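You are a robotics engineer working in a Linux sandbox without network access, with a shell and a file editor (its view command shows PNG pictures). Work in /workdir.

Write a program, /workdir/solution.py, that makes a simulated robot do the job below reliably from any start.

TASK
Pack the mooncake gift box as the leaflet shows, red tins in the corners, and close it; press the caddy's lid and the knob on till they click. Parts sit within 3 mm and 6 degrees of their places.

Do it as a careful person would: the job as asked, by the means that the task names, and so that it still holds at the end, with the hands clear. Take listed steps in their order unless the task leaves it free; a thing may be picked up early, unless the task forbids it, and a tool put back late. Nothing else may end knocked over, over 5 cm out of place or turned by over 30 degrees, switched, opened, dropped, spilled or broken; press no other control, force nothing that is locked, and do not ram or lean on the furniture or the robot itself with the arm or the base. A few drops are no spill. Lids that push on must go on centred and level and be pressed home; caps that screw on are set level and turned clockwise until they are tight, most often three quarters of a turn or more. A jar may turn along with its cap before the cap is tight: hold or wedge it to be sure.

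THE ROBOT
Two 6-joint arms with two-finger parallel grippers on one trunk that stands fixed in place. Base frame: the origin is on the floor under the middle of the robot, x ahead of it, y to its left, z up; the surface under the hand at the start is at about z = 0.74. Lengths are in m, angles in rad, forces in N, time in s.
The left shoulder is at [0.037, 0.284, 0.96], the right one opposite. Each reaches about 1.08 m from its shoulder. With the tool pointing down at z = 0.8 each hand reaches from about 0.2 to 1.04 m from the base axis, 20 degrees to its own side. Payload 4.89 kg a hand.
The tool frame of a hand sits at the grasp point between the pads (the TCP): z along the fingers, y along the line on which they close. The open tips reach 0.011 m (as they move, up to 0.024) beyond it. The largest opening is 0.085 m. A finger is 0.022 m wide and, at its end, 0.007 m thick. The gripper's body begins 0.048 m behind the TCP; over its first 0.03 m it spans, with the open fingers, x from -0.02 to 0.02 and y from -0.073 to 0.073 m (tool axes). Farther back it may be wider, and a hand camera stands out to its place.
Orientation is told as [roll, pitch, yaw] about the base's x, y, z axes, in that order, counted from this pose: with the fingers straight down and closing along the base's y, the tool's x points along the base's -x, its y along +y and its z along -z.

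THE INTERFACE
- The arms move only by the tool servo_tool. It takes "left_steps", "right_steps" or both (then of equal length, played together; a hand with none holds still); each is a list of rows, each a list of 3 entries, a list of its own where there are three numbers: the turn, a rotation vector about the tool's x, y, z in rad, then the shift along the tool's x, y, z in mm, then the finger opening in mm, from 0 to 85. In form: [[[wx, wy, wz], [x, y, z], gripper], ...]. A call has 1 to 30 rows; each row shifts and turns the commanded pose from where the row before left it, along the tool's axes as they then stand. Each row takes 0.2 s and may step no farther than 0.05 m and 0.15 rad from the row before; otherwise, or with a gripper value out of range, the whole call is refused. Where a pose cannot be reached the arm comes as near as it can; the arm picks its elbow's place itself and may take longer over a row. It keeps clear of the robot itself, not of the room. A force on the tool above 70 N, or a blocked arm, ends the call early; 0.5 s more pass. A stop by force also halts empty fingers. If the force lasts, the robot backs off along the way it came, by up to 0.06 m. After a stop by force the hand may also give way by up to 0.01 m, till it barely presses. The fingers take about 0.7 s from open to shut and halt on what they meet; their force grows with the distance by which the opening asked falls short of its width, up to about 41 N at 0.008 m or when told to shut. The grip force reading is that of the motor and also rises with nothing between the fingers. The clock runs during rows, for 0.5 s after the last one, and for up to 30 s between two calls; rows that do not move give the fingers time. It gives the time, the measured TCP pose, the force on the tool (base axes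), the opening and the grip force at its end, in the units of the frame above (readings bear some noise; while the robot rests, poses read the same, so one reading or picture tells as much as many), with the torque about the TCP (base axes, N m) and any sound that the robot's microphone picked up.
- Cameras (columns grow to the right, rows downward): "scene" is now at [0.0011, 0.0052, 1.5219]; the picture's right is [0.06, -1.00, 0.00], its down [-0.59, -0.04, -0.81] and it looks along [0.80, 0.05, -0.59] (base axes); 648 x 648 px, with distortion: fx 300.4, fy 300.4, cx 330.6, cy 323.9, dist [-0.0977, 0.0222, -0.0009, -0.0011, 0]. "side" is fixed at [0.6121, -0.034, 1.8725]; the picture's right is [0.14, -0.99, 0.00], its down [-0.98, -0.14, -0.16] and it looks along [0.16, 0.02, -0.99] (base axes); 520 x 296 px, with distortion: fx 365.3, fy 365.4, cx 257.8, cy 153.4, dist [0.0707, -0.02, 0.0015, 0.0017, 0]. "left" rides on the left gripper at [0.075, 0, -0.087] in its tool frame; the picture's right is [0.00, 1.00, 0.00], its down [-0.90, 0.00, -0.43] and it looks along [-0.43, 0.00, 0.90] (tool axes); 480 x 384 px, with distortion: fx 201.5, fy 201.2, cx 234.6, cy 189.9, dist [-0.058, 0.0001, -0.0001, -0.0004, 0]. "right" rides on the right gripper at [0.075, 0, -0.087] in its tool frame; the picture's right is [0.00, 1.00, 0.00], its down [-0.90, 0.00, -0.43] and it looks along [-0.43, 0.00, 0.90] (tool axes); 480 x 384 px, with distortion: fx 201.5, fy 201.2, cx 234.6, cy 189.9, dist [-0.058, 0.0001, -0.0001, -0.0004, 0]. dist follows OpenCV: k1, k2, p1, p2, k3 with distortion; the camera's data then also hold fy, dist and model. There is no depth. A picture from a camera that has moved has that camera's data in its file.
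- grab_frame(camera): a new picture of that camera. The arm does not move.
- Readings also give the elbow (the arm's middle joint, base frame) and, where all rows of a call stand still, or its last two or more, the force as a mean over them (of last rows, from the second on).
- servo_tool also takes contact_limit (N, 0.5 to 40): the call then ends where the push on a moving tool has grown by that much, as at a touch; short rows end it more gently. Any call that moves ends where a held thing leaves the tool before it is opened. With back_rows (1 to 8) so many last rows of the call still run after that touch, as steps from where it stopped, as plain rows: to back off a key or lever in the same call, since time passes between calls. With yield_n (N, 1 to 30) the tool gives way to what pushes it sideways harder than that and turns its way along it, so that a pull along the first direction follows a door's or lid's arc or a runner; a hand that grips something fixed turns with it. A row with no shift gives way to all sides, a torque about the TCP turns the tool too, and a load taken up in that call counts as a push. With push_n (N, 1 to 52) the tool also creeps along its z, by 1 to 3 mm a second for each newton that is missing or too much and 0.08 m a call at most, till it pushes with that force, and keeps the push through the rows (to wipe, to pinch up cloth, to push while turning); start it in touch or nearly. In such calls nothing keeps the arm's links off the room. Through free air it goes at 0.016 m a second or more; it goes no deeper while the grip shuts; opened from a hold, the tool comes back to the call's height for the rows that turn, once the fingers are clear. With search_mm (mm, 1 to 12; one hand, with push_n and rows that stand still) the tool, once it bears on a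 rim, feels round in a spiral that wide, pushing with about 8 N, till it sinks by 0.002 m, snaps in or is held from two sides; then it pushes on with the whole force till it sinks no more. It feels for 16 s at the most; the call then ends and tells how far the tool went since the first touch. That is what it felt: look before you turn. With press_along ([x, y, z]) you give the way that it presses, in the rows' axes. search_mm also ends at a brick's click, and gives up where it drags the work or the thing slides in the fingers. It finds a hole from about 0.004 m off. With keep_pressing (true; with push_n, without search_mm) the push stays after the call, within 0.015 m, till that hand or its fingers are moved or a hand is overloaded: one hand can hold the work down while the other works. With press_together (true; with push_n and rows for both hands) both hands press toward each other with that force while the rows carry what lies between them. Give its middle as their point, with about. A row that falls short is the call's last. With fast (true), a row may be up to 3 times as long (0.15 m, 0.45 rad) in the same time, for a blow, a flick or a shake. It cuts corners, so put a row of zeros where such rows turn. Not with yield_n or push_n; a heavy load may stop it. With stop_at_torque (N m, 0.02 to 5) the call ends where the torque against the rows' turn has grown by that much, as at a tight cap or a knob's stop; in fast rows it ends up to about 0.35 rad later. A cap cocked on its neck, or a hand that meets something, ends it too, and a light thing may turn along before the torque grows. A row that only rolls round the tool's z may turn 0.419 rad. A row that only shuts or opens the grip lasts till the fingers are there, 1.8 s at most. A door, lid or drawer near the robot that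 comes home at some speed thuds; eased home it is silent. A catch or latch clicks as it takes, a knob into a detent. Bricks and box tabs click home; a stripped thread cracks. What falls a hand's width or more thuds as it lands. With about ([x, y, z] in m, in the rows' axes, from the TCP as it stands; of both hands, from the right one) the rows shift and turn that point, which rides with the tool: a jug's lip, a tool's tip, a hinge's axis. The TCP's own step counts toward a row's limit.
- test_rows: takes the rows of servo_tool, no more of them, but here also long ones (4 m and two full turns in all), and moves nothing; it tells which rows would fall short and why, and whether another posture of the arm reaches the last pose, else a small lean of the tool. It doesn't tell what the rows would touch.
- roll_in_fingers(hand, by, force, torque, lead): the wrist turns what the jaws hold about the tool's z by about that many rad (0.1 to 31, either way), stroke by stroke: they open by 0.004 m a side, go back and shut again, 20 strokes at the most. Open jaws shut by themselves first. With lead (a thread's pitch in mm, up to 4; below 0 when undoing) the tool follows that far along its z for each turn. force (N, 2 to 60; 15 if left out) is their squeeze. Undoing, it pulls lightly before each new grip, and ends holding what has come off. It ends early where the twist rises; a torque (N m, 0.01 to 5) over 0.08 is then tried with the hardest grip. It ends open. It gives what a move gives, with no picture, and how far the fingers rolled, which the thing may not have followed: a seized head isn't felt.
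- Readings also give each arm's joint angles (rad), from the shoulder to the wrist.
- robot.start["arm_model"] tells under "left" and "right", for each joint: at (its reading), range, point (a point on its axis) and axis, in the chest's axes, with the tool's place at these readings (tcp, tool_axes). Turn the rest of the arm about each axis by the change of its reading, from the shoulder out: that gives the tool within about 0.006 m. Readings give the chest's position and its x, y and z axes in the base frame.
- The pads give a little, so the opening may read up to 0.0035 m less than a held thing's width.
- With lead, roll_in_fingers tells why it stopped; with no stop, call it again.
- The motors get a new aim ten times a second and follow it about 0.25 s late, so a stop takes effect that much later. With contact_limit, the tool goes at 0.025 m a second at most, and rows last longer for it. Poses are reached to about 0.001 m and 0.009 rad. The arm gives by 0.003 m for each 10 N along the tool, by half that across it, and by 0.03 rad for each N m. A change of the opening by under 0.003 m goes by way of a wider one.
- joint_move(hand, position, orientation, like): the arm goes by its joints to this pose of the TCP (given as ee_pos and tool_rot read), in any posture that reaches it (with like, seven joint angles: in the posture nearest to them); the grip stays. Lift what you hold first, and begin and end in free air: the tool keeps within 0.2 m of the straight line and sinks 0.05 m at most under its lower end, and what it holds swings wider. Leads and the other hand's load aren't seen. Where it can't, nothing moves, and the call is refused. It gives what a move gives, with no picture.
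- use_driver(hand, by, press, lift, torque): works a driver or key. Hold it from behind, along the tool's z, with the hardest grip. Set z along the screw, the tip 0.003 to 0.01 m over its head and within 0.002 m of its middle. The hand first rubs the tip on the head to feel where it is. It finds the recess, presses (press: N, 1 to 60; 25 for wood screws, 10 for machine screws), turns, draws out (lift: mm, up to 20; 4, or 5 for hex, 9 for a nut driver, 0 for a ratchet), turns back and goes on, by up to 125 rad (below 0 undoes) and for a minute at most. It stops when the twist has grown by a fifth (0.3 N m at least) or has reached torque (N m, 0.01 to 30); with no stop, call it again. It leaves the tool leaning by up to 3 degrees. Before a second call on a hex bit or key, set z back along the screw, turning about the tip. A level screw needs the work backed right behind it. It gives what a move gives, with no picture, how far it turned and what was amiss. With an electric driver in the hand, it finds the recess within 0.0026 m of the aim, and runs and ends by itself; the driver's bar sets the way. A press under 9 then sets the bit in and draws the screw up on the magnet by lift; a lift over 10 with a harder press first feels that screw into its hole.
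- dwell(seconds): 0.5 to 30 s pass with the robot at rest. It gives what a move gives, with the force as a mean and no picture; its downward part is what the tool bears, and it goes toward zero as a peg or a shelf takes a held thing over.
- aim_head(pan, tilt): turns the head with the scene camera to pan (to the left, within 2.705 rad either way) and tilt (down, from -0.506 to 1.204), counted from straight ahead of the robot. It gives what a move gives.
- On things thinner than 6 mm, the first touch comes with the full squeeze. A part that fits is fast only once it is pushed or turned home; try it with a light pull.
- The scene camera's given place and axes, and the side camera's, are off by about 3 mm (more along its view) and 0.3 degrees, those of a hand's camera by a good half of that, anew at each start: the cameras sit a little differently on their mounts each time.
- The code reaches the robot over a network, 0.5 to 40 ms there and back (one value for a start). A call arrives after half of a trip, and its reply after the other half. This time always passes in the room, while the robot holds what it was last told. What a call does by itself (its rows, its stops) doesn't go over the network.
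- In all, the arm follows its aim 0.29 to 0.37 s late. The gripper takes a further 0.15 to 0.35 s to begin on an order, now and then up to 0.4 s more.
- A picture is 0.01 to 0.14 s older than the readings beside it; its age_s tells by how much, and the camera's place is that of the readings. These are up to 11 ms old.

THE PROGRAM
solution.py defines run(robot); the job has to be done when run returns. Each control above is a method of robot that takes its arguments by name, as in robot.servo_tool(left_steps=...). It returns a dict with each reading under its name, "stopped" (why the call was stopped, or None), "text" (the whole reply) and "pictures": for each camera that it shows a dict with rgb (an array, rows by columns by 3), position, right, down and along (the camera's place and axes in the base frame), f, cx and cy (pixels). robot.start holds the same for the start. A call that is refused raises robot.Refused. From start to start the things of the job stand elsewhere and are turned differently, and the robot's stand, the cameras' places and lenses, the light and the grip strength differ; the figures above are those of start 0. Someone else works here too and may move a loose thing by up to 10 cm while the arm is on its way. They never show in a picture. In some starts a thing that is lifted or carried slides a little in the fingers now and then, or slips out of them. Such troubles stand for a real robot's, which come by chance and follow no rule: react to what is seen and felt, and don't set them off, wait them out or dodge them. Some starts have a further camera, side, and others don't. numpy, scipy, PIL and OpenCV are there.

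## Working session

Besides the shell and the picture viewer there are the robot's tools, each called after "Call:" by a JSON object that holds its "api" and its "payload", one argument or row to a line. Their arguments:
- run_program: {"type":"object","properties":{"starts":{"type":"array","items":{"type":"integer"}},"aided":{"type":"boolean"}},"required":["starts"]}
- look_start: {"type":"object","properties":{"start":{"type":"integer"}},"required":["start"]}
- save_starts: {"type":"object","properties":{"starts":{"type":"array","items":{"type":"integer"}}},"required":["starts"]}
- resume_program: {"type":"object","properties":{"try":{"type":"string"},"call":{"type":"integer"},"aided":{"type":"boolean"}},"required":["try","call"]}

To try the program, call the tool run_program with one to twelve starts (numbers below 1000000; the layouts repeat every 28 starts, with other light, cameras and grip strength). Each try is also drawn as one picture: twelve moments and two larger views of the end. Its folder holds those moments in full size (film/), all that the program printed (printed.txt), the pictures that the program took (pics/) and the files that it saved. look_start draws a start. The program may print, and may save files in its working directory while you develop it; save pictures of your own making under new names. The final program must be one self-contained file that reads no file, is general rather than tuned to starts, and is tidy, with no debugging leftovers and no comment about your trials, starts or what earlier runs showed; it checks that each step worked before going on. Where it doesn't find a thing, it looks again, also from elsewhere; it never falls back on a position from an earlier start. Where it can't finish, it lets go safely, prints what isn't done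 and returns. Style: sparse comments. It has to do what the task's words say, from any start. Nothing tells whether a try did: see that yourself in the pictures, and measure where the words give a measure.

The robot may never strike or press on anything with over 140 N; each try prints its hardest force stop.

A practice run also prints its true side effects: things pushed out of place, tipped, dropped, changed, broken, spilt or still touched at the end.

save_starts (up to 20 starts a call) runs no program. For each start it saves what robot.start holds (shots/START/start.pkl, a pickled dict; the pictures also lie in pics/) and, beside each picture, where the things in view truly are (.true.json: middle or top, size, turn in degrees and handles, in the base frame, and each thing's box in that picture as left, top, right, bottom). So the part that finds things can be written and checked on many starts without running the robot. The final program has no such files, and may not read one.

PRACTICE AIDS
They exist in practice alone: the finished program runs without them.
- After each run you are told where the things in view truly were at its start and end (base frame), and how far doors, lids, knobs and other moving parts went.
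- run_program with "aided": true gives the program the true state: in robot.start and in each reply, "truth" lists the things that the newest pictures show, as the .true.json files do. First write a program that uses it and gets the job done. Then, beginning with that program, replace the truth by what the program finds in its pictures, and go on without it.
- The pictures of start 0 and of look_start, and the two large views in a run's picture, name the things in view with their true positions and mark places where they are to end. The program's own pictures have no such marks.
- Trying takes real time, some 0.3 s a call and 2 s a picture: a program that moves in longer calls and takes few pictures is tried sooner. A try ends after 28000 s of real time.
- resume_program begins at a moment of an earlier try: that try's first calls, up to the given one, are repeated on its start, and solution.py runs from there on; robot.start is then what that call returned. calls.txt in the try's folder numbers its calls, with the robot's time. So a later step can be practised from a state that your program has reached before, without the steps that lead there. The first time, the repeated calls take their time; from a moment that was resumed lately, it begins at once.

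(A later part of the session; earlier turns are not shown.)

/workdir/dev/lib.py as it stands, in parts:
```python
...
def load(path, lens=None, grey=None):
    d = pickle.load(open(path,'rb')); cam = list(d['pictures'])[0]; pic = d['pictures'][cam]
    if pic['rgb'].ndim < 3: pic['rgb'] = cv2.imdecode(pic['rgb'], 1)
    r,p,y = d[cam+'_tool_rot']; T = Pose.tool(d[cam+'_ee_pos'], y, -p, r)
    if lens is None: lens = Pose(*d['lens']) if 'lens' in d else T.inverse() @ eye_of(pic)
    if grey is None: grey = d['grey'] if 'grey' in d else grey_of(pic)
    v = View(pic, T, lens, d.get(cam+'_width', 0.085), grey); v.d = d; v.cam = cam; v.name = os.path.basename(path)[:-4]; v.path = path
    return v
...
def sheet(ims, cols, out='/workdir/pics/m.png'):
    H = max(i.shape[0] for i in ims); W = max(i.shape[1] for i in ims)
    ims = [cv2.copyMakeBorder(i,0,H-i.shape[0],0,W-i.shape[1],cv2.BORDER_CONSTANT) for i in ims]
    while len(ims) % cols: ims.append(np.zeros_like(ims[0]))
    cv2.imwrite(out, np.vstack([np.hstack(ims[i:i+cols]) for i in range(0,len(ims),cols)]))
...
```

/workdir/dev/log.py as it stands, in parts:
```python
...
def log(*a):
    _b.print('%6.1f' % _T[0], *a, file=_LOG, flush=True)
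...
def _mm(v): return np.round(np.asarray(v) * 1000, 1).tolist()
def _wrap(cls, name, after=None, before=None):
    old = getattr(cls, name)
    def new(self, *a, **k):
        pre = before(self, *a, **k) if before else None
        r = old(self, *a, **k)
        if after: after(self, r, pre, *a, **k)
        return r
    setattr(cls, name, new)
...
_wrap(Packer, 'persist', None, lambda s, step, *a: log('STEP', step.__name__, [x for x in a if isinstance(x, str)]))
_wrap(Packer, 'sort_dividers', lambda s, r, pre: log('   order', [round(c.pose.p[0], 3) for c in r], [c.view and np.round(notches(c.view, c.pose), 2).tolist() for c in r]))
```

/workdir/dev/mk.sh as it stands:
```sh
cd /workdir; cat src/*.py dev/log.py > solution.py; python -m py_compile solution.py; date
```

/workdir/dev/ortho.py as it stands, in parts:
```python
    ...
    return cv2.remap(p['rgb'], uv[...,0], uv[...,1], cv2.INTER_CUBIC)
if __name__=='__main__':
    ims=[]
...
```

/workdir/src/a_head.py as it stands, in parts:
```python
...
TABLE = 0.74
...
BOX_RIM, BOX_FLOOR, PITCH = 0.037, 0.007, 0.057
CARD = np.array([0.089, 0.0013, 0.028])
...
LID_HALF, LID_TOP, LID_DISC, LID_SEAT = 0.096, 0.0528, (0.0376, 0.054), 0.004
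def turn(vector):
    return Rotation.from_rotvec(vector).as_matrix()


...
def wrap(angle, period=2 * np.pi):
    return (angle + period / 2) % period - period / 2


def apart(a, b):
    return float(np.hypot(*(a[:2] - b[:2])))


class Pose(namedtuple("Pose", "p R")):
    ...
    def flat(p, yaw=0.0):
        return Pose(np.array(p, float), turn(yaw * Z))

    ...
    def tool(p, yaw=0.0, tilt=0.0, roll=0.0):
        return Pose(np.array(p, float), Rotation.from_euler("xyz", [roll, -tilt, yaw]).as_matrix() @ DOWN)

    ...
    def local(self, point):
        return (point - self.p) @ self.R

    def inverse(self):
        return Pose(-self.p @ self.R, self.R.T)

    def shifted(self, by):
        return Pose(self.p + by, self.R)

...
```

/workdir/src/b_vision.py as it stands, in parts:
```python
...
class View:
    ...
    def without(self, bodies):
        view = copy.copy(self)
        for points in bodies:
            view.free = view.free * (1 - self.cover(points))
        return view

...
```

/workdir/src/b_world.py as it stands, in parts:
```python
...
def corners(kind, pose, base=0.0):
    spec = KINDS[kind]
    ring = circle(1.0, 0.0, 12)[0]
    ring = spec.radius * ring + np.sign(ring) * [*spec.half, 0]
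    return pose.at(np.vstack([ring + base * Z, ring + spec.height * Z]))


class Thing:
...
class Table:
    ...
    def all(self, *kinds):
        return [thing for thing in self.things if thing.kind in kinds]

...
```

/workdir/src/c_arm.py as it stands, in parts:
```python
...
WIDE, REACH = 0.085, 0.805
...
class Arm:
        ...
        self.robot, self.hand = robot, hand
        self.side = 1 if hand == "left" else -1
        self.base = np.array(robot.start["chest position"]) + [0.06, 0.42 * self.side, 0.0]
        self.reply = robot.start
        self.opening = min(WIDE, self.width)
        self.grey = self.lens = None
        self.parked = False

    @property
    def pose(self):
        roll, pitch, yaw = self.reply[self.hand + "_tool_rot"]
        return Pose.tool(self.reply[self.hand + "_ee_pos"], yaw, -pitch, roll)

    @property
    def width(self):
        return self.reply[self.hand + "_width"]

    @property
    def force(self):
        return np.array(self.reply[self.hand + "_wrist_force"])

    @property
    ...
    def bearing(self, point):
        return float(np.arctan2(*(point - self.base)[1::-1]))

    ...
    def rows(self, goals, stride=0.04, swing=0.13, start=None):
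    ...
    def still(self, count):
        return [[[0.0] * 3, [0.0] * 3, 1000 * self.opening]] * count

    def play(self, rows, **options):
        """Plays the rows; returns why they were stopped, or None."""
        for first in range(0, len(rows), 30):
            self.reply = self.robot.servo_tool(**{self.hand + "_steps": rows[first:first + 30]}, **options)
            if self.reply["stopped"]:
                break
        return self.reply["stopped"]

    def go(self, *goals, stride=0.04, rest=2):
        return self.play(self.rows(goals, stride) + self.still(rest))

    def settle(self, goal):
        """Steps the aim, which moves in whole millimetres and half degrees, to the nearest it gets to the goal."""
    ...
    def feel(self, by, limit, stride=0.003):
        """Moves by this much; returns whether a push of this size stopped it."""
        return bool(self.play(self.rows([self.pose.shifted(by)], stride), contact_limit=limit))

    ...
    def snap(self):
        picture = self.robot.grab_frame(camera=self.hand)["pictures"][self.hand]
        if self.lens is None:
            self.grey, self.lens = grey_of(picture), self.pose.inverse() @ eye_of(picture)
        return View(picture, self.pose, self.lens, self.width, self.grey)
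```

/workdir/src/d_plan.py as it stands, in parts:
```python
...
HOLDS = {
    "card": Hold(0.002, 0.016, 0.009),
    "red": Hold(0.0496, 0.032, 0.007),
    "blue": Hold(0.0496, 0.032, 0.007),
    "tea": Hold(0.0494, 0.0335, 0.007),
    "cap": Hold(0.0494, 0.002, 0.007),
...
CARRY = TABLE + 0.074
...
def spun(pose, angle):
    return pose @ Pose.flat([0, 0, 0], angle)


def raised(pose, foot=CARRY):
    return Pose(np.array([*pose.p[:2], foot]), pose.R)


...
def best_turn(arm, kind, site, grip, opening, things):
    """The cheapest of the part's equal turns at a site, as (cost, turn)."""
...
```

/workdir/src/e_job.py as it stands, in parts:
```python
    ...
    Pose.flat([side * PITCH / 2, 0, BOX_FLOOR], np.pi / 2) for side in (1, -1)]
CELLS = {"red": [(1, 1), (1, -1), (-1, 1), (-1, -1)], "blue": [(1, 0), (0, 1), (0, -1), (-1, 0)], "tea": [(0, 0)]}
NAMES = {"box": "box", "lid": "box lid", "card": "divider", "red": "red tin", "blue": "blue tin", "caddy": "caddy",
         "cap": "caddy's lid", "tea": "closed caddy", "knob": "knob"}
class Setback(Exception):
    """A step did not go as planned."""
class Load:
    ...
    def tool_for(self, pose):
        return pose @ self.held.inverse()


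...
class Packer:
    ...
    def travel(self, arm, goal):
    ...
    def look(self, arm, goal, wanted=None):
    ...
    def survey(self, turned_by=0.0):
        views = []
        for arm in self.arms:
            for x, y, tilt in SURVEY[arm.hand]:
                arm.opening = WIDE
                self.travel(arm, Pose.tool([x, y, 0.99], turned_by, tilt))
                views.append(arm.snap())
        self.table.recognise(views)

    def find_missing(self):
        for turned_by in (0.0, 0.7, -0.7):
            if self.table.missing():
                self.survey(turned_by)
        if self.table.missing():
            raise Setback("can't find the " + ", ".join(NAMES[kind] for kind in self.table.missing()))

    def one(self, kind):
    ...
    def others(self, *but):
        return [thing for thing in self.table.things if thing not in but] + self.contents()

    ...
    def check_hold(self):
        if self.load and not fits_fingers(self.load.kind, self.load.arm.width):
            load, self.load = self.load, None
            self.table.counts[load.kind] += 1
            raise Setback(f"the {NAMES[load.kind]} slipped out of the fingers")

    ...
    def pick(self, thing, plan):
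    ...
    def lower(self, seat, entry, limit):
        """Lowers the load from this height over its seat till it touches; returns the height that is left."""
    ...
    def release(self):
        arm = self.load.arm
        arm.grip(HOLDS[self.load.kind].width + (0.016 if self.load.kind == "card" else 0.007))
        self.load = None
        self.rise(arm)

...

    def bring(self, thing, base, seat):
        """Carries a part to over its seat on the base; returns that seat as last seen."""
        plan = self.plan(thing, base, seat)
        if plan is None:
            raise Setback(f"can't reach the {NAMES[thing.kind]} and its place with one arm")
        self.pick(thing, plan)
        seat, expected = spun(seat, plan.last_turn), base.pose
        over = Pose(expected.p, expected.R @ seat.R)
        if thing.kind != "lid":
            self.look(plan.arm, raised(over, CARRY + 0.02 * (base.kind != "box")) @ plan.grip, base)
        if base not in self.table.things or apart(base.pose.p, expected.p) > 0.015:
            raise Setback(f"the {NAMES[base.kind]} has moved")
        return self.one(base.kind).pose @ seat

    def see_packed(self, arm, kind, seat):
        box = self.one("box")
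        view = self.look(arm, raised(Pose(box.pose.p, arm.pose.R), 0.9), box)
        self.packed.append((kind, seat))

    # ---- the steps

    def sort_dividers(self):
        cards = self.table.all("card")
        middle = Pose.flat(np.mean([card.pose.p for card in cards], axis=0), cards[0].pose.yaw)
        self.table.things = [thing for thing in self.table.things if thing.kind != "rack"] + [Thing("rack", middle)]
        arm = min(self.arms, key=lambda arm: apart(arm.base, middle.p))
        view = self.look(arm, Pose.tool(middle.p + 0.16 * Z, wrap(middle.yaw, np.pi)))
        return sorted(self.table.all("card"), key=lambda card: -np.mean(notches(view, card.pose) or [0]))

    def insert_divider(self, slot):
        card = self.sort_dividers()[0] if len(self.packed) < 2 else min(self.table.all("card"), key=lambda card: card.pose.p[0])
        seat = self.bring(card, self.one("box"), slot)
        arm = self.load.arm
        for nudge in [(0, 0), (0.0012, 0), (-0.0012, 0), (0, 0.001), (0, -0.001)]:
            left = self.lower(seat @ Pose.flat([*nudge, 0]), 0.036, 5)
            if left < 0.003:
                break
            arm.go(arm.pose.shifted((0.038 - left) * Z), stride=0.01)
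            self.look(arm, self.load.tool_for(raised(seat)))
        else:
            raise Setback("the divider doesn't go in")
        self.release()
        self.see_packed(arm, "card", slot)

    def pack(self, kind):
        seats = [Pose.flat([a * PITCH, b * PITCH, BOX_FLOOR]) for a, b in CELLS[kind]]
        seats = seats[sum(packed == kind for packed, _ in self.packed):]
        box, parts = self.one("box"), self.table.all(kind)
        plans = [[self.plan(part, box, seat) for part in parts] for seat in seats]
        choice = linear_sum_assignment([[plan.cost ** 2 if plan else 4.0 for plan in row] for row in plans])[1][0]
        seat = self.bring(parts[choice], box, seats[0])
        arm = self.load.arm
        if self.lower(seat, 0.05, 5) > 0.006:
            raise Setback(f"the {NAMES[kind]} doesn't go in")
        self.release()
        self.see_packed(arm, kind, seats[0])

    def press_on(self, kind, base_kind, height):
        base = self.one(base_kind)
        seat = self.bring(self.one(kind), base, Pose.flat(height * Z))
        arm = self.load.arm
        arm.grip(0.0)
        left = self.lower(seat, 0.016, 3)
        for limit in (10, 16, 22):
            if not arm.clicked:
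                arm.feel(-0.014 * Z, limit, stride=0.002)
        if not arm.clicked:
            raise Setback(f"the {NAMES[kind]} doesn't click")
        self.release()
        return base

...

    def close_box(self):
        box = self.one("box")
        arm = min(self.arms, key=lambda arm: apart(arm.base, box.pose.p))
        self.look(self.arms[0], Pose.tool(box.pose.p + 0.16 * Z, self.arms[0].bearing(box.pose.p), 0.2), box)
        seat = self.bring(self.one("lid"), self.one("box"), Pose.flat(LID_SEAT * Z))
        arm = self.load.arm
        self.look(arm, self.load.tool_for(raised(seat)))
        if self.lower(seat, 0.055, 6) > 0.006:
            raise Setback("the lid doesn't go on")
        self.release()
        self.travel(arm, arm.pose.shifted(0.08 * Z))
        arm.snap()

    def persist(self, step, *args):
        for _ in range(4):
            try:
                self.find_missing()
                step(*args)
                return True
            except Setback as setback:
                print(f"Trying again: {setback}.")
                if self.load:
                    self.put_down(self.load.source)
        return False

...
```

Call:
{"api": "run_program", "payload": {
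  "starts": [3,4]
}}

```text
start 3: the program crashed; ended at 255 s after 133 calls; force stops 0; side effects: mc divider0 is still touched; picture: runs/014_start3/film.png
truly, at the start (base frame, m): mooncake box base middle [0.88, 0.181, 0.758], turned 180.0 degrees; slotted card divider middle [0.653, -0.148, 0.759], turned -91.0 degrees; slotted card divider middle [0.689, -0.148, 0.759], turned -91.0 degrees; slotted card divider middle [0.725, -0.149, 0.759], turned -91.0 degrees; slotted card divider middle [0.761, -0.149, 0.759], turned -91.0 degrees; lotus mooncake tin middle [0.917, -0.029, 0.762], turned -127.0 degrees; lotus mooncake tin middle [0.87, -0.362, 0.762], turned 47.0 degrees; lotus mooncake tin middle [0.857, -0.119, 0.762], turned -22.0 degrees; lotus mooncake tin middle [0.94, -0.145, 0.762], turned 12.0 degrees; bean mooncake tin middle [0.676, 0.052, 0.762], turned -29.0 degrees; bean mooncake tin middle [0.771, -0.299, 0.762], turned -132.0 degrees; bean mooncake tin middle [0.997, -0.241, 0.762], turned 114.0 degrees; bean mooncake tin middle [0.975, -0.335, 0.762], turned -139.0 degrees; tea caddy middle [0.814, -0.009, 0.76], turned -108.0 degrees; mooncake box lid middle [0.886, 0.485, 0.771], turned 150.0 degrees; tea caddy lid middle [0.694, 0.287, 0.746], turned -65.0 degrees
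truly, at the end (base frame, m): mooncake box base middle [0.866, 0.233, 0.804], turned 178.0 degrees; slotted card divider middle [0.864, 0.204, 0.82], turned -2.0 degrees; slotted card divider middle [0.689, -0.148, 0.759], turned -91.0 degrees; slotted card divider middle [0.725, -0.149, 0.759], turned -91.0 degrees; slotted card divider middle [0.761, -0.149, 0.759], turned -91.0 degrees; lotus mooncake tin middle [0.917, -0.029, 0.762], turned -127.0 degrees; lotus mooncake tin middle [0.87, -0.362, 0.762], turned 47.0 degrees; lotus mooncake tin middle [0.857, -0.119, 0.762], turned -22.0 degrees; lotus mooncake tin middle [0.94, -0.145, 0.762], turned 12.0 degrees; bean mooncake tin middle [0.676, 0.052, 0.762], turned -29.0 degrees; bean mooncake tin middle [0.771, -0.299, 0.762], turned -132.0 degrees; bean mooncake tin middle [0.997, -0.241, 0.762], turned 114.0 degrees; bean mooncake tin middle [0.975, -0.335, 0.762], turned -139.0 degrees; tea caddy middle [0.814, -0.009, 0.76], turned -108.0 degrees; mooncake box lid middle [0.886, 0.485, 0.771], turned 150.0 degrees; tea caddy lid middle [0.694, 0.287, 0.746], turned -65.0 degrees
card 0 left [ 0. -0.  0.]
(0, 0, 0) start [0.5, 0.1] -1.9 end [-0.2, -0.4] 5.1 LEFT 0.0 F [-1.1  0.6  5.7] T [0.03, 0.08, 0.01] inhand [0.1, 0.1] 1.4 box [-0.4, 0.9] 5.8
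(0, 1.2, 0) start [-0.4, 1.6] 2.7 end [-0.5, 0.9] 0.7 LEFT 0.1 F [-0.4  0.7  4.3] T [0.02, -0.13, 0.02] inhand [0.0, -0.0] -0.4 box [-1.3, 1.1] -1.7
(0, -1.2, 0) start [0.1, -1.1] 0.0 end [0.2, -1.4] 0.0 LEFT 0.3 F [-1.8 -0.2  5.4] T [0.02, -0.2, 0.01] inhand [-0.0, -0.0] -0.1 box [0.0, -0.7] 0.4
(0, -2, 0) start [-0.2, -2.5] -0.4 end [-0.1, -2.6] 0.6 LEFT 0.0 F [-0.4  0.9  5.2] T [0.01, -0.22, 0.02] inhand [-0.0, -0.0] 0.2 box [-0.2, -2.2] 2.7
(0, 0, 12) start [0.4, 0.5] 8.1 end [0.1, -1.5] 15.1 LEFT 0.0 F [-2.2  0.2  7.1] T [0.01, -0.09, 0.0] inhand [-0.0, 0.0] 0.0 box [-0.7, -1.1] 11.3
(0, 0, -18) start [0.3, -0.1] -15.1 end [-0.3, 0.1] -13.1 LEFT 0.1 F [-0.3  0.6  4.6] T [0.0, -0.14, 0.01] inhand [0.0, 0.0] 0.7 box [-0.4, 0.6] -10.3
(1.5, 0, 0) start [1.6, -0.1] -4.1 end [2.5, -0.2] -6.1 LEFT 14.8 F [-0.5  0.5  1.3] T [0.02, -0.14, 0.02] inhand [0.5, -0.1] -0.1 box [-1.8, -0.9] -3.0
     levelled at 28.9
(-1.5, 0, 0) start [-1.4, 0.3] -2.2 end [-2.1, -0.7] -2.1 LEFT -0.0 F [-0.9  0.   4. ] T [0.0, 0.06, -0.04] inhand [0.0, -0.0] -0.3 box [-2.9, -0.4] -5.6
(0, 1, -10) start [-0.4, 1.3] -5.8 end [-0.0, 0.7] -8.8 LEFT -0.5 F [-0.9  0.3  4.6] T [-0.01, -0.22, 0.01] inhand [-0.1, -0.0] -0.5 box [-0.2, 1.1] -6.4
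(1, -1, -8) start [1.1, -1.0] -4.9 end [-0.2, -1.1] -10.0 LEFT -0.5 F [ 1.2 -0.1  4. ] T [0.03, 0.22, 0.02] inhand [0.0, -0.0] -0.2 box [-0.4, -0.0] -10.9
(-1, 1, 8) start [-0.6, 1.7] 7.8 end [-2.2, 1.2] 5.8 LEFT 10.1 F [ 0.2 -0.2 -0.5] T [-0.05, -0.14, 0.01] inhand [0.6, -0.1] -0.2 box [-6.7, 53.4] -9.1
     levelled at 21.0
Traceback (most recent call last):
  File "solution.py", line 1135, in run
    for o in offs: trial(*o)
                   ~~~~~^^^^
  File "solution.py", line 1113, in trial
    s = seat(); b0 = P.one('box').pose; h0 = P.load.held
  File "solution.py", line 1132, in <lambda>
    seat = lambda: P.one('box').pose @ slot
                   ~~~~~^^^^^^^
  File "solution.py", line 833, in one
    raise Setback(f"lost sight of the {NAMES[kind]}")
<run_path>.Setback: lost sight of the box

start 4: the program crashed; ended at 27 s after 18 calls; force stops 0; side effects: none; picture: runs/014_start4/film.png
truly, at the start (base frame, m): 
truly, at the end (base frame, m): 
Traceback (most recent call last):
  File "solution.py", line 1097, in run
    for a in {p.arm for p in plans[:3]}: P.calibrate(a)
              ^^^^^
AttributeError: 'NoneType' object has no attribute 'arm'
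```

```bash
cd /workdir; cat dev/plans.py; ls *.pk dev/*.pk 2>/dev/null; cat dev/det.py
```

```text
from lib import *
import time
class Rb: start={'chest position':[0,0,.96],'left_width':.085,'right_width':.085}
arms=[Arm(Rb,'left'),Arm(Rb,'right')]
f=lambda p:'--' if p is None else '%s%.1f%s'%(p.arm.hand[0],p.grip.angles[1],'o' if p.grip.p[0]<-0.04 else '')
for fn in sorted(glob.glob('layout*.pk'),key=lambda s:int(s[6:-3])):
    T=[Thing(k,Pose.flat(p,y)) for k,p,y in pickle.load(open(fn,'rb'))]; t0=time.time()
    get=lambda k:[t for t in T if t.kind==k]
    box=get('box')[0].pose; box=Pose.flat(box.p,wrap(box.yaw,np.pi/2)); T.remove(get('box')[0]); B=Thing('box',box)
    print(fn,box.p[:2].round(2),round(box.yaw,2),end=' cards ')
    slots=[box@Pose.flat([0,s*PITCH/2,BOX_FLOOR]) for s in(-1,1)]+[box@Pose.flat([s*PITCH/2,0,BOX_FLOOR],np.pi/2) for s in (1,-1)]
    for c,s in zip(sorted(get('card'),key=lambda t:t.pose.p[0]),slots):
        T.remove(c); print(f(plan_move(arms,'card',c.pose,s,T)),end=' ')
    for kind,cells in (('red',[(1,1),(1,-1),(-1,1),(-1,-1)]),('blue',[(1,0),(0,1),(0,-1),(-1,0)])):
        print('|',end=' ')
        for c in cells:
            s=box@Pose.flat([c[0]*PITCH,c[1]*PITCH,BOX_FLOOR])
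            ps=[(plan_move(arms,kind,t.pose,s,[u for u in T if u is not t]),t) for t in get(kind)]
            ok=[p for p in ps if p[0]]
            p,t=max(ok,key=lambda a:(a[0].arm.hand=='right',a[0].cost)) if ok else ps[0]
            print(f(p)+'/%d'%len(ok),end=' '); T.remove(t); T.append(Thing('in'*0+'tea',s))
    cap,caddy,knob,lid=[get(k)[0] for k in('cap','caddy','knob','lid')]
    oth=lambda *a:[u for u in T if u not in a]
    print('|',f(plan_move(arms,'cap',cap.pose,caddy.pose.shifted(CAP_SEAT*Z),oth(cap,caddy)+[B])),f(plan_move(arms,'tea',caddy.pose,box.shifted(BOX_FLOOR*Z),oth(cap,caddy))),f(plan_move(arms,'knob',knob.pose,lid.pose.shifted(LID_TOP*Z),oth(knob,lid,cap,caddy)+[B])),f(plan_move(arms,'lid',lid.pose,box,[])),round(time.time()-t0,1))
dev/cal.pk
dev/layout0.pk
dev/layout1.pk
dev/layout11.pk
dev/layout12.pk
dev/layout13.pk
dev/layout2.pk
dev/layout4.pk
dev/layout5.pk
dev/layout6.pk
dev/layout7.pk
dev/layout8.pk
dev/layout9.pk
dev/mounts0.pk
dev/mounts1.pk
from lib import *
import time
NAMES={'lotus mooncake tin':'red','bean mooncake tin':'blue','slotted card divider':'card','mooncake box base':'box','mooncake box lid':'lid','tea caddy':'caddy','tea caddy lid':'cap'}
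def truth(st):
    p=f'../shots/{int(st)%28}/pics/000_scene.true.json'
    return json.load(open(p))['things'] if os.path.exists(p) else None
allims=[]; out={}
for a in sys.argv[1:]:
    run,st=a.split(':')
    fs=sorted(glob.glob(f'../runs/{run}_start{st}/s*.pkl'))
    gs={}
    for f in fs:
        v=load(f); gs.setdefault(v.cam,(v.tool.inverse()@v.eye,grey_of(v.picture)))
    vs=[load(f,*gs[load(f).cam]) for f in fs]
    t0=time.time(); T=Table(); T.recognise(vs)
    print('start',st,'time',round(time.time()-t0,1),'missing',T.missing(),end=' ')
    tr=truth(st)
    if tr:
        print([round(1000*min(apart(t.pose.p,np.array(x['centre'])) for t in T.all(NAMES[x['name']]))) for x in tr if x['name'] in NAMES],end='')
    cards=sorted(T.all('card'),key=lambda t:t.pose.p[0])
    print(' along',[round(1000*cards[0].pose.local(c.pose.p)[0]) for c in cards],'notch',[np.round(np.median(sum([notches(v,s.pose) for v in vs for s in [locate(v,'card',c.pose)] if s],[])),2).item() for c in cards])
    for i in (0,5): allims.append(draw(vs[i],[(KINDS[t.kind].outline,t.pose) for t in T.things],1)[:300])
    pickle.dump([(t.kind,t.pose.p,t.pose.yaw) for t in T.things],open(f'layout{int(st)%28}.pk','wb'))
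sheet(allims,4)
```

```bash
cd /workdir/dev; timeout 500 python plans.py; python - <<'E'
from lib import *
import matplotlib
E
```

```text
layout0.pk [0.87 0.13] 0.06 cards l-0.0 l-0.0 l0.1 l0.2 | l0.3/3 r0.5/3 l-0.0/2 l-0.0/1 | r0.6/4 r0.5/3 r0.3/2 r0.2/1 | l-0.0 l-0.0 l-0.0 l-0.0 6.8
layout1.pk [0.83 0.05] 0.0 cards r-0.0 l-0.0 l-0.0 r-0.0 | r0.4/4 r0.2/3 r-0.0/2 l0.5/1 | r0.4/4 r0.2/3 r-0.0/2 r-0.0/1 | l-0.0 l-0.0 l-0.0 l-0.0 7.1
layout2.pk [0.88 0.09] -0.37 cards l-0.0 l-0.0 r0.5 l0.1 | l0.2/1 r0.3/3 r0.4/2 r-0.0/1 | r0.5/4 r0.6/3 r0.2/2 r0.2/1 | l-0.0 l-0.0 l-0.0 l-0.0 7.2
layout4.pk [ 0.91 -0.05] 0.09 cards r0.1 r0.2 -- r-0.0 | r0.4/4 r0.3/3 r0.1/2 r-0.0/1 | r0.6/4 r0.2/3 r0.1/2 r-0.0/1 | r-0.0 r0.2 l-0.0 l0.3 5.1
layout5.pk [0.87 0.14] 0.11 cards l-0.0 l-0.0 l-0.0 l-0.0 | l0.4/2 r0.5/3 r0.3/2 r0.1/1 | l0.1/1 r0.5/3 r0.3/2 r0.2/1 | l-0.0 l-0.0 l-0.0 l-0.0 7.9
layout6.pk [0.85 0.11] 0.04 cards l-0.0 l-0.0 l-0.0 l0.1 | r0.6/4 r0.3/3 r0.2/2 r-0.0/1 | r0.5/4 r0.4/3 r0.1/2 l-0.0/1 | l-0.0 l-0.0 l-0.0 l-0.0 6.5
layout7.pk [ 0.83 -0.05] 0.0 cards r-0.0 r-0.0 r-0.0 r-0.0 | r0.5/4 r0.3/3 r-0.0/2 r-0.0/1 | r0.4/4 r-0.0/3 r-0.0/2 r-0.0/1 | l-0.0 r-0.0 l-0.0 l0.1 4.4
layout8.pk [0.9  0.03] -0.15 cards l0.2 l0.2 r0.5 r0.2 | r0.6/4 r0.3/3 r0.2/2 r-0.0/1 | r0.5/4 r0.4/3 r0.3/2 r0.1/1 | l-0.0 l0.2 l-0.0 l0.2 7.0
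layout9.pk [0.76 0.04] 0.12 cards l-0.0 r-0.0 r-0.0 r-0.0 | r0.2/4 r-0.0/3 r-0.0/2 r-0.0/1 | r0.5/4 r-0.0/3 r-0.0/2 r-0.0/1 | l-0.0 l-0.0 l-0.0 l-0.0 4.2
layout11.pk [0.89 0.12] 0.21 cards l-0.0 l-0.0 l-0.0 l-0.0 | l0.5/3 r0.6/3 r0.3/2 r0.1/1 | l0.4/2 r0.5/3 r0.3/2 l-0.0/1 | l-0.0 l-0.0 l-0.0 l-0.0 6.6
layout12.pk [0.87 0.09] 0.06 cards l-0.0 l-0.0 l-0.0 r0.3 | r0.6/4 r0.4/3 r0.2/2 r-0.0/1 | r0.6/4 r0.5/3 r0.2/2 l-0.0/1 | l-0.0 l-0.0 l-0.0 l-0.0 6.8
layout13.pk [0.83 0.14] -0.0 cards l-0.0 l-0.0 l-0.0 l0.1 | r0.6/4 r0.3/3 r0.2/2 l-0.0/1 | r0.6/4 r0.4/3 r0.2/2 r0.1/1 | l-0.0 l-0.0 l-0.0 l-0.0 6.7Traceback (most recent call last):
  File "<stdin>", line 2, in <module>
ModuleNotFoundError: No module named 'matplotlib'
```

```bash
cd /workdir/dev; cat > map.py <<'E'
from lib import *
COL={'red':(0,0,220),'blue':(200,60,0),'card':(0,170,220),'box':(0,200,255),'lid':(40,40,150),'caddy':(0,120,0),'cap':(80,200,80),'knob':(0,140,200),'tea':(0,120,0),'rack':(60,90,130)}
def plot(T,title=''):
    im=np.full((300,520,3),235,np.uint8)
    f=lambda p:np.c_[260-p[:,1]*400,(1.25-p[:,0])*400].round().astype(np.int32)
    for x in (0.6,0.8,1.0,1.2): cv2.line(im,(0,int((1.25-x)*400)),(520,int((1.25-x)*400)),(200,200,200))
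    cv2.line(im,(260,0),(260,300),(200,200,200))
    for t in T: cv2.polylines(im,[cv2.convexHull(f(corners(t.kind,t.pose)))],True,COL[t.kind],2)
    cv2.putText(im,title,(4,16),0,0.5,(0,0,0),1); cv2.rectangle(im,(0,0),(519,299),(0,0,0))
    return im
if __name__=='__main__':
    sheet([plot([Thing(k,Pose.flat(p,y)) for k,p,y in pickle.load(open(fn,'rb'))],fn) for fn in sorted(glob.glob('layout*.pk'),key=lambda s:int(s[6:-3]))],3)
E
timeout 100 python map.py
```

```text
(no output)
```

View /workdir/pics/m.png

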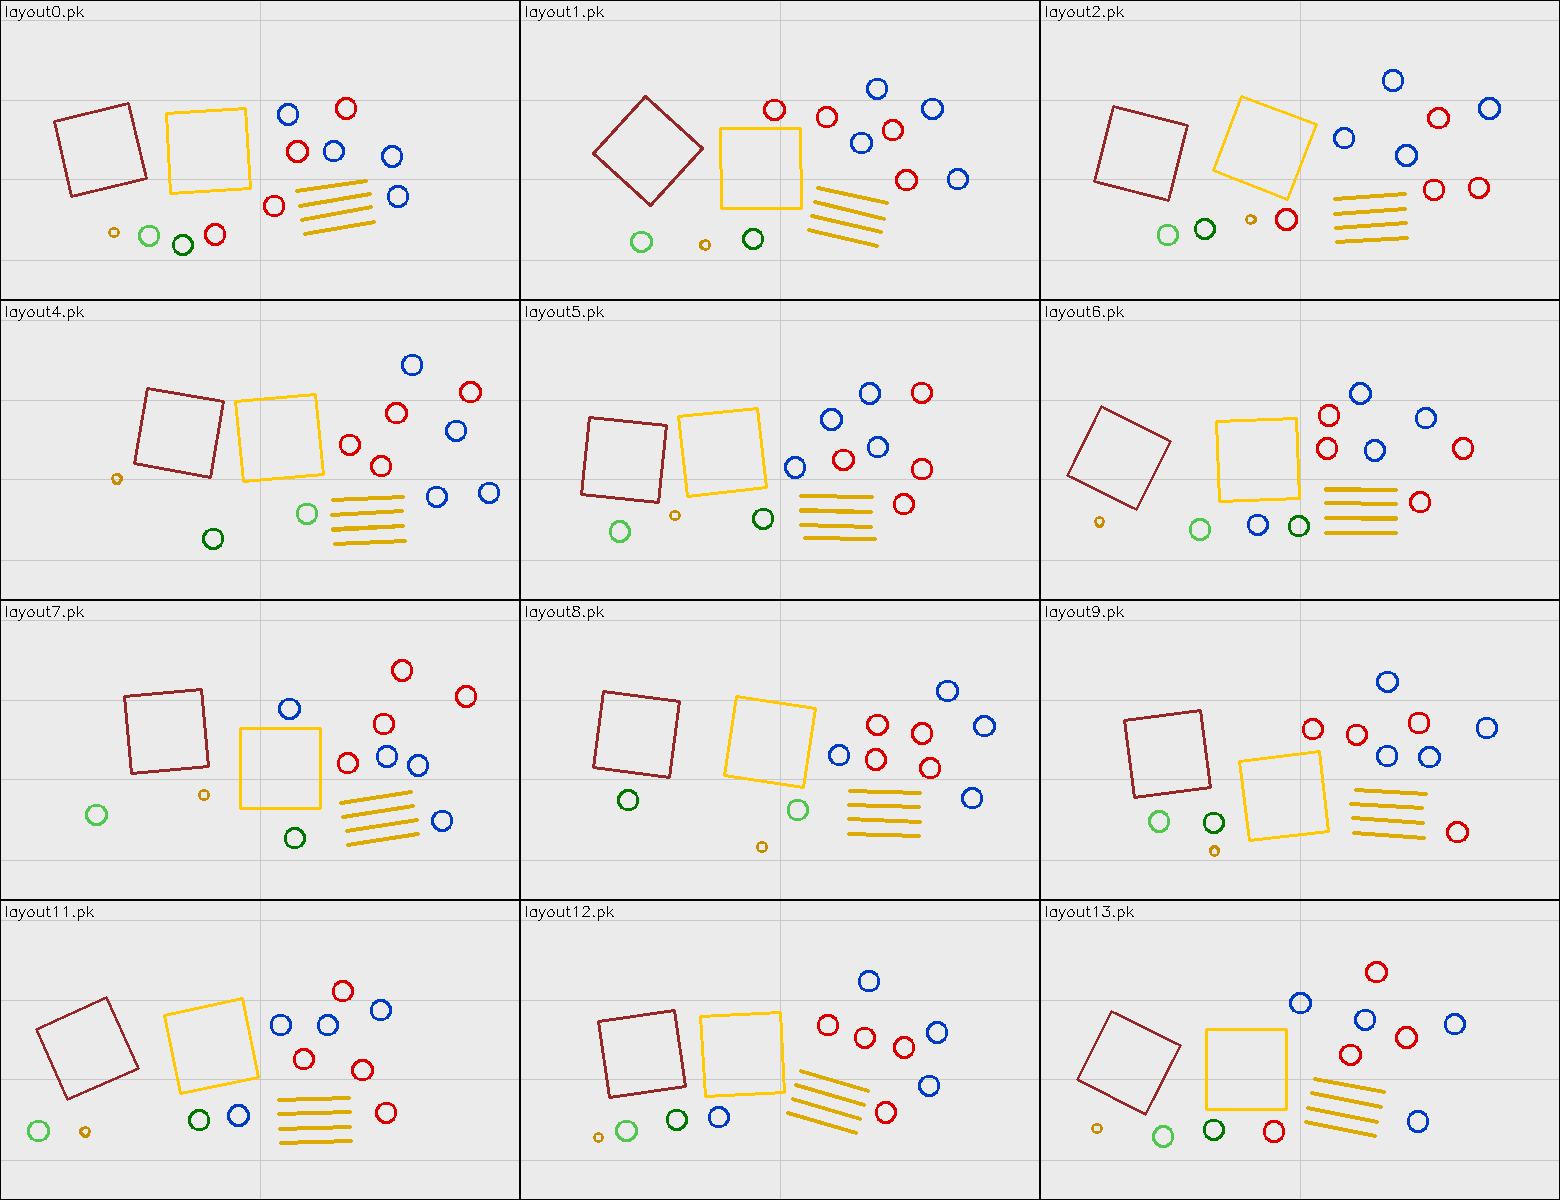

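```bash
cd /workdir; python - <<'E'
p='src/e_job.py'; s=open(p).read()
old=s[s.index('    def bring(self'):s.index('    # ---- the steps')]
new='''    def bring(self, thing, base, seat):
        plan = self.plan(thing, base, seat)
        if plan is None:
            raise Setback(f"can't reach the {NAMES[thing.kind]} and its place with one arm")
        self.pick(thing, plan)

    def aim(self, base_kind, seat):
        """Carries the load to over its base and looks there; returns the seat in the load's best turn."""
        load = self.load
        for _ in range(3):
            self.find_missing()
            base = self.one(base_kind)
            expected = base.pose
            cost, angle = best_turn(load.arm, load.kind, expected @ seat, load.plan.grip,
                                    HOLDS[load.kind].width + 0.007, self.others(base))
            if cost == np.inf:
                break
            over = Pose(expected.p, expected.R @ spun(seat, angle).R)
            if load.kind == "lid":
                over = over.shifted(0.1 * Z)
            self.look(load.arm, raised(over, CARRY + 0.02 * (base_kind != "box")) @ load.plan.grip, base)
            if base in self.table.things and apart(base.pose.p, expected.p) < 0.015:
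                return self.one(base_kind).pose @ spun(seat, angle)
        raise Setback(f"the {NAMES[base_kind]} has moved")

    def see_packed(self, arm, kind, seat):
        box = self.one("box")
        view = self.look(arm, raised(Pose(box.pose.p, arm.pose.R), 0.9), box)
        self.packed.append((kind, seat))

'''
s=s.replace(old,new)
old=s[s.index('    def insert_divider'):s.index('    def pack(self')]
new='''    def rock_in(self, seat):
        """Enters one end of a divider, slides it to the wall and lowers the other end; returns whether both are in."""
        load, corner = self.load, -CARD[0] * X
        arm = load.arm
        path = [load.tool_for(seat @ Pose(corner + [along, 0, height], turn(-pitch * Y)) @ Pose.flat(-corner))
                for pitch, along, height in ROCKING]
        arm.go(load.tool_for(raised(seat)), path[0].shifted(0.006 * Z), path[0])
        arm.settle(path[0])
        self.check_hold()
        stopped = arm.play(arm.rows(path[1:], 0.002, 0.02), contact_limit=14)
        arm.play(arm.still(4))
        return not stopped and abs(arm.torque @ seat.R[:, 1]) < 0.12 and arm.force[2] < 2.5

    def level_divider(self, seat):
        """Presses a divider on the box's rim, which sets it straight in the fingers."""
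        load = self.load
        self.lower(seat @ Pose.flat([0, PITCH / 4, BOX_RIM - BOX_FLOOR]), 0.02, 9)
        load.held = load.arm.pose.inverse() @ Pose.flat([*load.pose.p[:2], TABLE + BOX_RIM], load.pose.yaw)

    def insert_divider(self, slot):
        card = self.sort_dividers()[0] if len(self.packed) < 2 else min(self.table.all("card"), key=lambda card: card.pose.p[0])
        self.bring(card, self.one("box"), slot)
        arm = self.load.arm
        for _ in range(4):
            seat = self.aim("box", slot)
            if self.rock_in(seat):
                break
            self.level_divider(self.aim("box", slot))
        else:
            raise Setback("the divider doesn't go in")
        arm.feel(-0.026 * Z, 7)
        log('   seated', _mm(seat.local(self.load.pose.p)))
        self.release()
        self.see_packed(arm, "card", slot)

'''
s=s.replace(old,new)
s=s.replace('''        seat = self.bring(parts[choice], box, seats[0])
        arm = self.load.arm
''','''        self.bring(parts[choice], box, seats[0])
        arm, seat = self.load.arm, self.aim("box", seats[0])
''')
s=s.replace('''        seat = self.bring(self.one(kind), base, Pose.flat(height * Z))
        arm = self.load.arm
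''','''        self.bring(self.one(kind), base, Pose.flat(height * Z))
        arm, seat = self.load.arm, self.aim(base_kind, Pose.flat(height * Z))
        base = self.one(base_kind)
''')
old=s[s.index('    def close_box'):s.index('    def persist')]
new='''    def close_box(self):
        box, lid, seat = self.one("box"), self.one("lid"), Pose.flat(LID_SEAT * Z)
        plan = self.plan(lid, box, seat)
        arm = plan.arm
        self.look(arm, Pose.tool(box.pose.p + 0.16 * Z, arm.bearing(box.pose.p), 0.2), box)
        self.pick(lid, plan)
        seat = self.one("box").pose @ spun(seat, plan.last_turn)
        self.look(arm, self.load.tool_for(raised(seat)))
        if self.lower(seat, 0.055, 6) > 0.006:
            raise Setback("the lid doesn't go on")
        self.release()
        self.travel(arm, arm.pose.shifted(0.08 * Z))
        arm.snap()

'''
s=s.replace(old,new)
s=s.replace('''            if load.kind == "lid":
                over = over.shifted(0.1 * Z)
''','')
s=s.replace('''CELLS = {''','''# Pitch of a divider, and its low corner's shift from the wall and height, as it goes in.
ROCKING = [(0.07, 0.001, 0.034), (0.07, 0.001, 0.024), (0.07, -0.002, 0.024), (0.0, -0.002, 0.022), (0.0, -0.001, 0.022)]
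CELLS = {''')
s=s.replace('''                arm.opening = WIDE
                self.travel(arm, Pose.tool([x, y, 0.99], turned_by, tilt))
                views.append(arm.snap())
''','''                holding = self.load and self.load.arm is arm
                arm.opening = arm.opening if holding else WIDE
                self.travel(arm, Pose.tool([x, y, 0.99], turned_by, tilt))
                views.append(arm.snap().without([corners(self.load.kind, self.load.pose)] if holding else []))
''')
open(p,'w').write(s)
p='src/c_arm.py'; s=open(p).read()
s=s.replace('''    @property
    def clicked''','''    @property
    def torque(self):
        return np.array(self.reply[self.hand + "_ft_torque"])

    @property
    def clicked''')
open(p,'w').write(s)
E
cat >> dev/log.py <<'E'
_wrap(Packer, 'rock_in', lambda s, r, pre, seat: log('   rock', r, _mm(seat.local(s.load.pose.p)), 'yaw', _mm(wrap(s.load.pose.yaw - seat.yaw)), 'F', s.load.arm.force, 'T %.2f' % (s.load.arm.torque @ seat.R[:, 1])))
E
sed -i "s/\[round(c.pose.p\[0\], 3) for c in r\], \[c.view and np.round(notches(c.view, c.pose), 2).tolist() for c in r\]/[_mm(c.pose.p[0]) for c in r], [c.view and _mm(np.array(notches(c.view, c.pose), float) \/ 10) for c in r]/" dev/log.py
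sh dev/mk.sh
```

```text
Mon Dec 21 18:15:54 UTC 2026
```

Call:
{"api": "run_program", "payload": {
  "starts": [0,1,3,5]
}}

```text
start 0: the program ran to its end; ended at 1074 s after 613 calls; force stops 0; side effects: none; picture: runs/015_start0/film.png
truly, at the start (base frame, m): 
truly, at the end (base frame, m): mooncake box base middle [0.875, 0.132, 0.758], turned 93.0 degrees; slotted card divider middle [0.873, 0.161, 0.761], turned 4.0 degrees; slotted card divider middle [0.877, 0.103, 0.761], turned 3.0 degrees; slotted card divider middle [0.904, 0.134, 0.761], turned -87.0 degrees; slotted card divider middle [0.846, 0.13, 0.761], turned -87.0 degrees; lotus mooncake tin middle [0.927, 0.193, 0.769], turned -87.0 degrees; lotus mooncake tin middle [0.821, 0.071, 0.769], turned 20.0 degrees; lotus mooncake tin middle [0.815, 0.187, 0.769], turned 124.0 degrees; lotus mooncake tin middle [0.935, 0.079, 0.769], turned -165.0 degrees; bean mooncake tin middle [0.932, 0.138, 0.769], turned -105.0 degrees; bean mooncake tin middle [0.876, 0.074, 0.769], turned -154.0 degrees; bean mooncake tin middle [0.871, 0.187, 0.769], turned 85.0 degrees; bean mooncake tin middle [0.837, 0.088, 0.813], turned -41.0 degrees; tea caddy middle [0.639, 0.195, 0.76], turned -116.0 degrees; mooncake box lid middle [0.879, 0.403, 0.771], turned 14.0 degrees; tea caddy lid middle [0.663, 0.279, 0.746], turned 144.0 degrees
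Trying again: the divider doesn't go in.
Trying again: the blue tin slipped out of the fingers.
Trying again: the blue tin slipped out of the fingers.
Trying again: can't find the blue tin.
Trying again: can't find the blue tin.
Trying again: can't find the blue tin.
Not done: pack blue tin 4, close the caddy, pack the caddy, press the knob on, close the box.

start 1: the program ran to its end; ended at 716 s after 407 calls; force stops 0; side effects: none; picture: runs/015_start1/film.png
truly, at the start (base frame, m): 
truly, at the end (base frame, m): mooncake box base middle [0.819, 0.049, 0.758], turned -91.0 degrees; slotted card divider middle [0.819, 0.078, 0.761], turned -1.0 degrees; slotted card divider middle [0.818, 0.02, 0.761], turned 179.0 degrees; slotted card divider middle [0.847, 0.048, 0.761], turned -91.0 degrees; slotted card divider middle [0.79, 0.05, 0.761], turned -91.0 degrees; lotus mooncake tin middle [0.876, 0.106, 0.769], turned -83.0 degrees; lotus mooncake tin middle [0.76, -0.008, 0.769], turned -59.0 degrees; lotus mooncake tin middle [0.763, 0.105, 0.769], turned -167.0 degrees; lotus mooncake tin middle [0.874, -0.009, 0.769], turned -34.0 degrees; bean mooncake tin middle [0.902, -0.083, 0.762], turned 169.0 degrees; bean mooncake tin middle [0.876, 0.048, 0.769], turned 141.0 degrees; bean mooncake tin middle [0.895, -0.201, 0.762], turned -122.0 degrees; bean mooncake tin middle [0.804, -0.443, 0.762], turned -92.0 degrees; tea caddy middle [0.653, 0.069, 0.76], turned 80.0 degrees; mooncake box lid middle [0.876, 0.335, 0.771], turned -41.0 degrees; tea caddy lid middle [0.648, 0.351, 0.746], turned 82.0 degrees
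Trying again: the divider doesn't go in.
Trying again: the divider slipped out of the fingers.
Trying again: the blue tin slipped out of the fingers.
Trying again: no room for the fingers at the blue tin.
Trying again: no room for the fingers at the blue tin.
Trying again: no room for the fingers at the blue tin.
Trying again: no room for the fingers at the blue tin.
Not done: pack blue tin 2, pack blue tin 3, pack blue tin 4, close the caddy, pack the caddy, press the knob on, close the box.

start 3: the program ran to its end; ended at 892 s after 525 calls; force stops 0; side effects: none; picture: runs/015_start3/film.png
truly, at the start (base frame, m): mooncake box base middle [0.88, 0.181, 0.758], turned 180.0 degrees; slotted card divider middle [0.653, -0.148, 0.759], turned -91.0 degrees; slotted card divider middle [0.689, -0.148, 0.759], turned -91.0 degrees; slotted card divider middle [0.725, -0.149, 0.759], turned -91.0 degrees; slotted card divider middle [0.761, -0.149, 0.759], turned -91.0 degrees; lotus mooncake tin middle [0.917, -0.029, 0.762], turned -127.0 degrees; lotus mooncake tin middle [0.87, -0.362, 0.762], turned 47.0 degrees; lotus mooncake tin middle [0.857, -0.119, 0.762], turned -22.0 degrees; lotus mooncake tin middle [0.94, -0.145, 0.762], turned 12.0 degrees; bean mooncake tin middle [0.676, 0.052, 0.762], turned -29.0 degrees; bean mooncake tin middle [0.771, -0.299, 0.762], turned -132.0 degrees; bean mooncake tin middle [0.997, -0.241, 0.762], turned 114.0 degrees; bean mooncake tin middle [0.975, -0.335, 0.762], turned -139.0 degrees; tea caddy middle [0.814, -0.009, 0.76], turned -108.0 degrees; mooncake box lid middle [0.886, 0.485, 0.771], turned 150.0 degrees; tea caddy lid middle [0.694, 0.287, 0.746], turned -65.0 degrees
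truly, at the end (base frame, m): mooncake box base middle [0.873, 0.181, 0.758], turned -180.0 degrees; slotted card divider middle [0.873, 0.21, 0.761], turned 0.0 degrees; slotted card divider middle [0.873, 0.153, 0.761], turned 0.0 degrees; slotted card divider middle [0.902, 0.182, 0.761], turned -90.0 degrees; slotted card divider middle [0.844, 0.182, 0.778], turned -90.0 degrees; lotus mooncake tin middle [0.928, 0.239, 0.769], turned -112.0 degrees; lotus mooncake tin middle [0.87, -0.362, 0.762], turned 47.0 degrees; lotus mooncake tin middle [0.93, 0.126, 0.769], turned -6.0 degrees; lotus mooncake tin middle [0.932, -0.15, 0.762], turned 12.0 degrees; bean mooncake tin middle [0.676, 0.052, 0.762], turned -29.0 degrees; bean mooncake tin middle [0.771, -0.299, 0.762], turned -132.0 degrees; bean mooncake tin middle [0.997, -0.241, 0.762], turned 114.0 degrees; bean mooncake tin middle [0.975, -0.335, 0.762], turned -139.0 degrees; tea caddy middle [0.814, -0.009, 0.76], turned -108.0 degrees; mooncake box lid middle [0.886, 0.485, 0.771], turned 150.0 degrees; tea caddy lid middle [0.694, 0.287, 0.746], turned -65.0 degrees
Trying again: the divider doesn't go in.
Trying again: the divider doesn't go in.
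Trying again: the divider doesn't go in.
Trying again: the red tin doesn't go in.
Trying again: the red tin doesn't go in.
Trying again: the red tin doesn't go in.
Trying again: the red tin doesn't go in.
Not done: pack red tin 3, pack red tin 4, pack blue tin 1, pack blue tin 2, pack blue tin 3, pack blue tin 4, close the caddy, pack the caddy, press the knob on, close the box.

start 5: the program ran to its end; ended at 1207 s after 630 calls; force stops 0; side effects: none; picture: runs/015_start5/film.png
truly, at the start (base frame, m): 
truly, at the end (base frame, m): mooncake box base middle [0.867, 0.15, 0.758], turned 7.0 degrees; slotted card divider middle [0.863, 0.178, 0.761], turned 7.0 degrees; slotted card divider middle [0.87, 0.121, 0.761], turned 7.0 degrees; slotted card divider middle [0.895, 0.153, 0.761], turned -83.0 degrees; slotted card divider middle [0.838, 0.146, 0.761], turned -83.0 degrees; lotus mooncake tin middle [0.928, 0.101, 0.769], turned 72.0 degrees; lotus mooncake tin middle [0.914, 0.214, 0.769], turned 124.0 degrees; lotus mooncake tin middle [0.802, 0.2, 0.769], turned 174.0 degrees; lotus mooncake tin middle [0.818, 0.084, 0.769], turned 131.0 degrees; bean mooncake tin middle [0.921, 0.157, 0.769], turned 5.0 degrees; bean mooncake tin middle [0.875, 0.093, 0.769], turned 125.0 degrees; bean mooncake tin middle [0.858, 0.205, 0.769], turned 24.0 degrees; bean mooncake tin middle [0.885, -0.241, 0.762], turned -66.0 degrees; tea caddy middle [0.704, 0.043, 0.76], turned 17.0 degrees; mooncake box lid middle [0.85, 0.392, 0.771], turned -5.0 degrees; tea caddy lid middle [0.671, 0.404, 0.746], turned -81.0 degrees
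Trying again: the fingers missed the red tin.
Trying again: the red tin has moved.
Trying again: the box has moved.
Trying again: the box has moved.
Trying again: the box has moved.
Trying again: the box has moved.
Not done: pack blue tin 4, close the caddy, pack the caddy, press the knob on, close the box.
```

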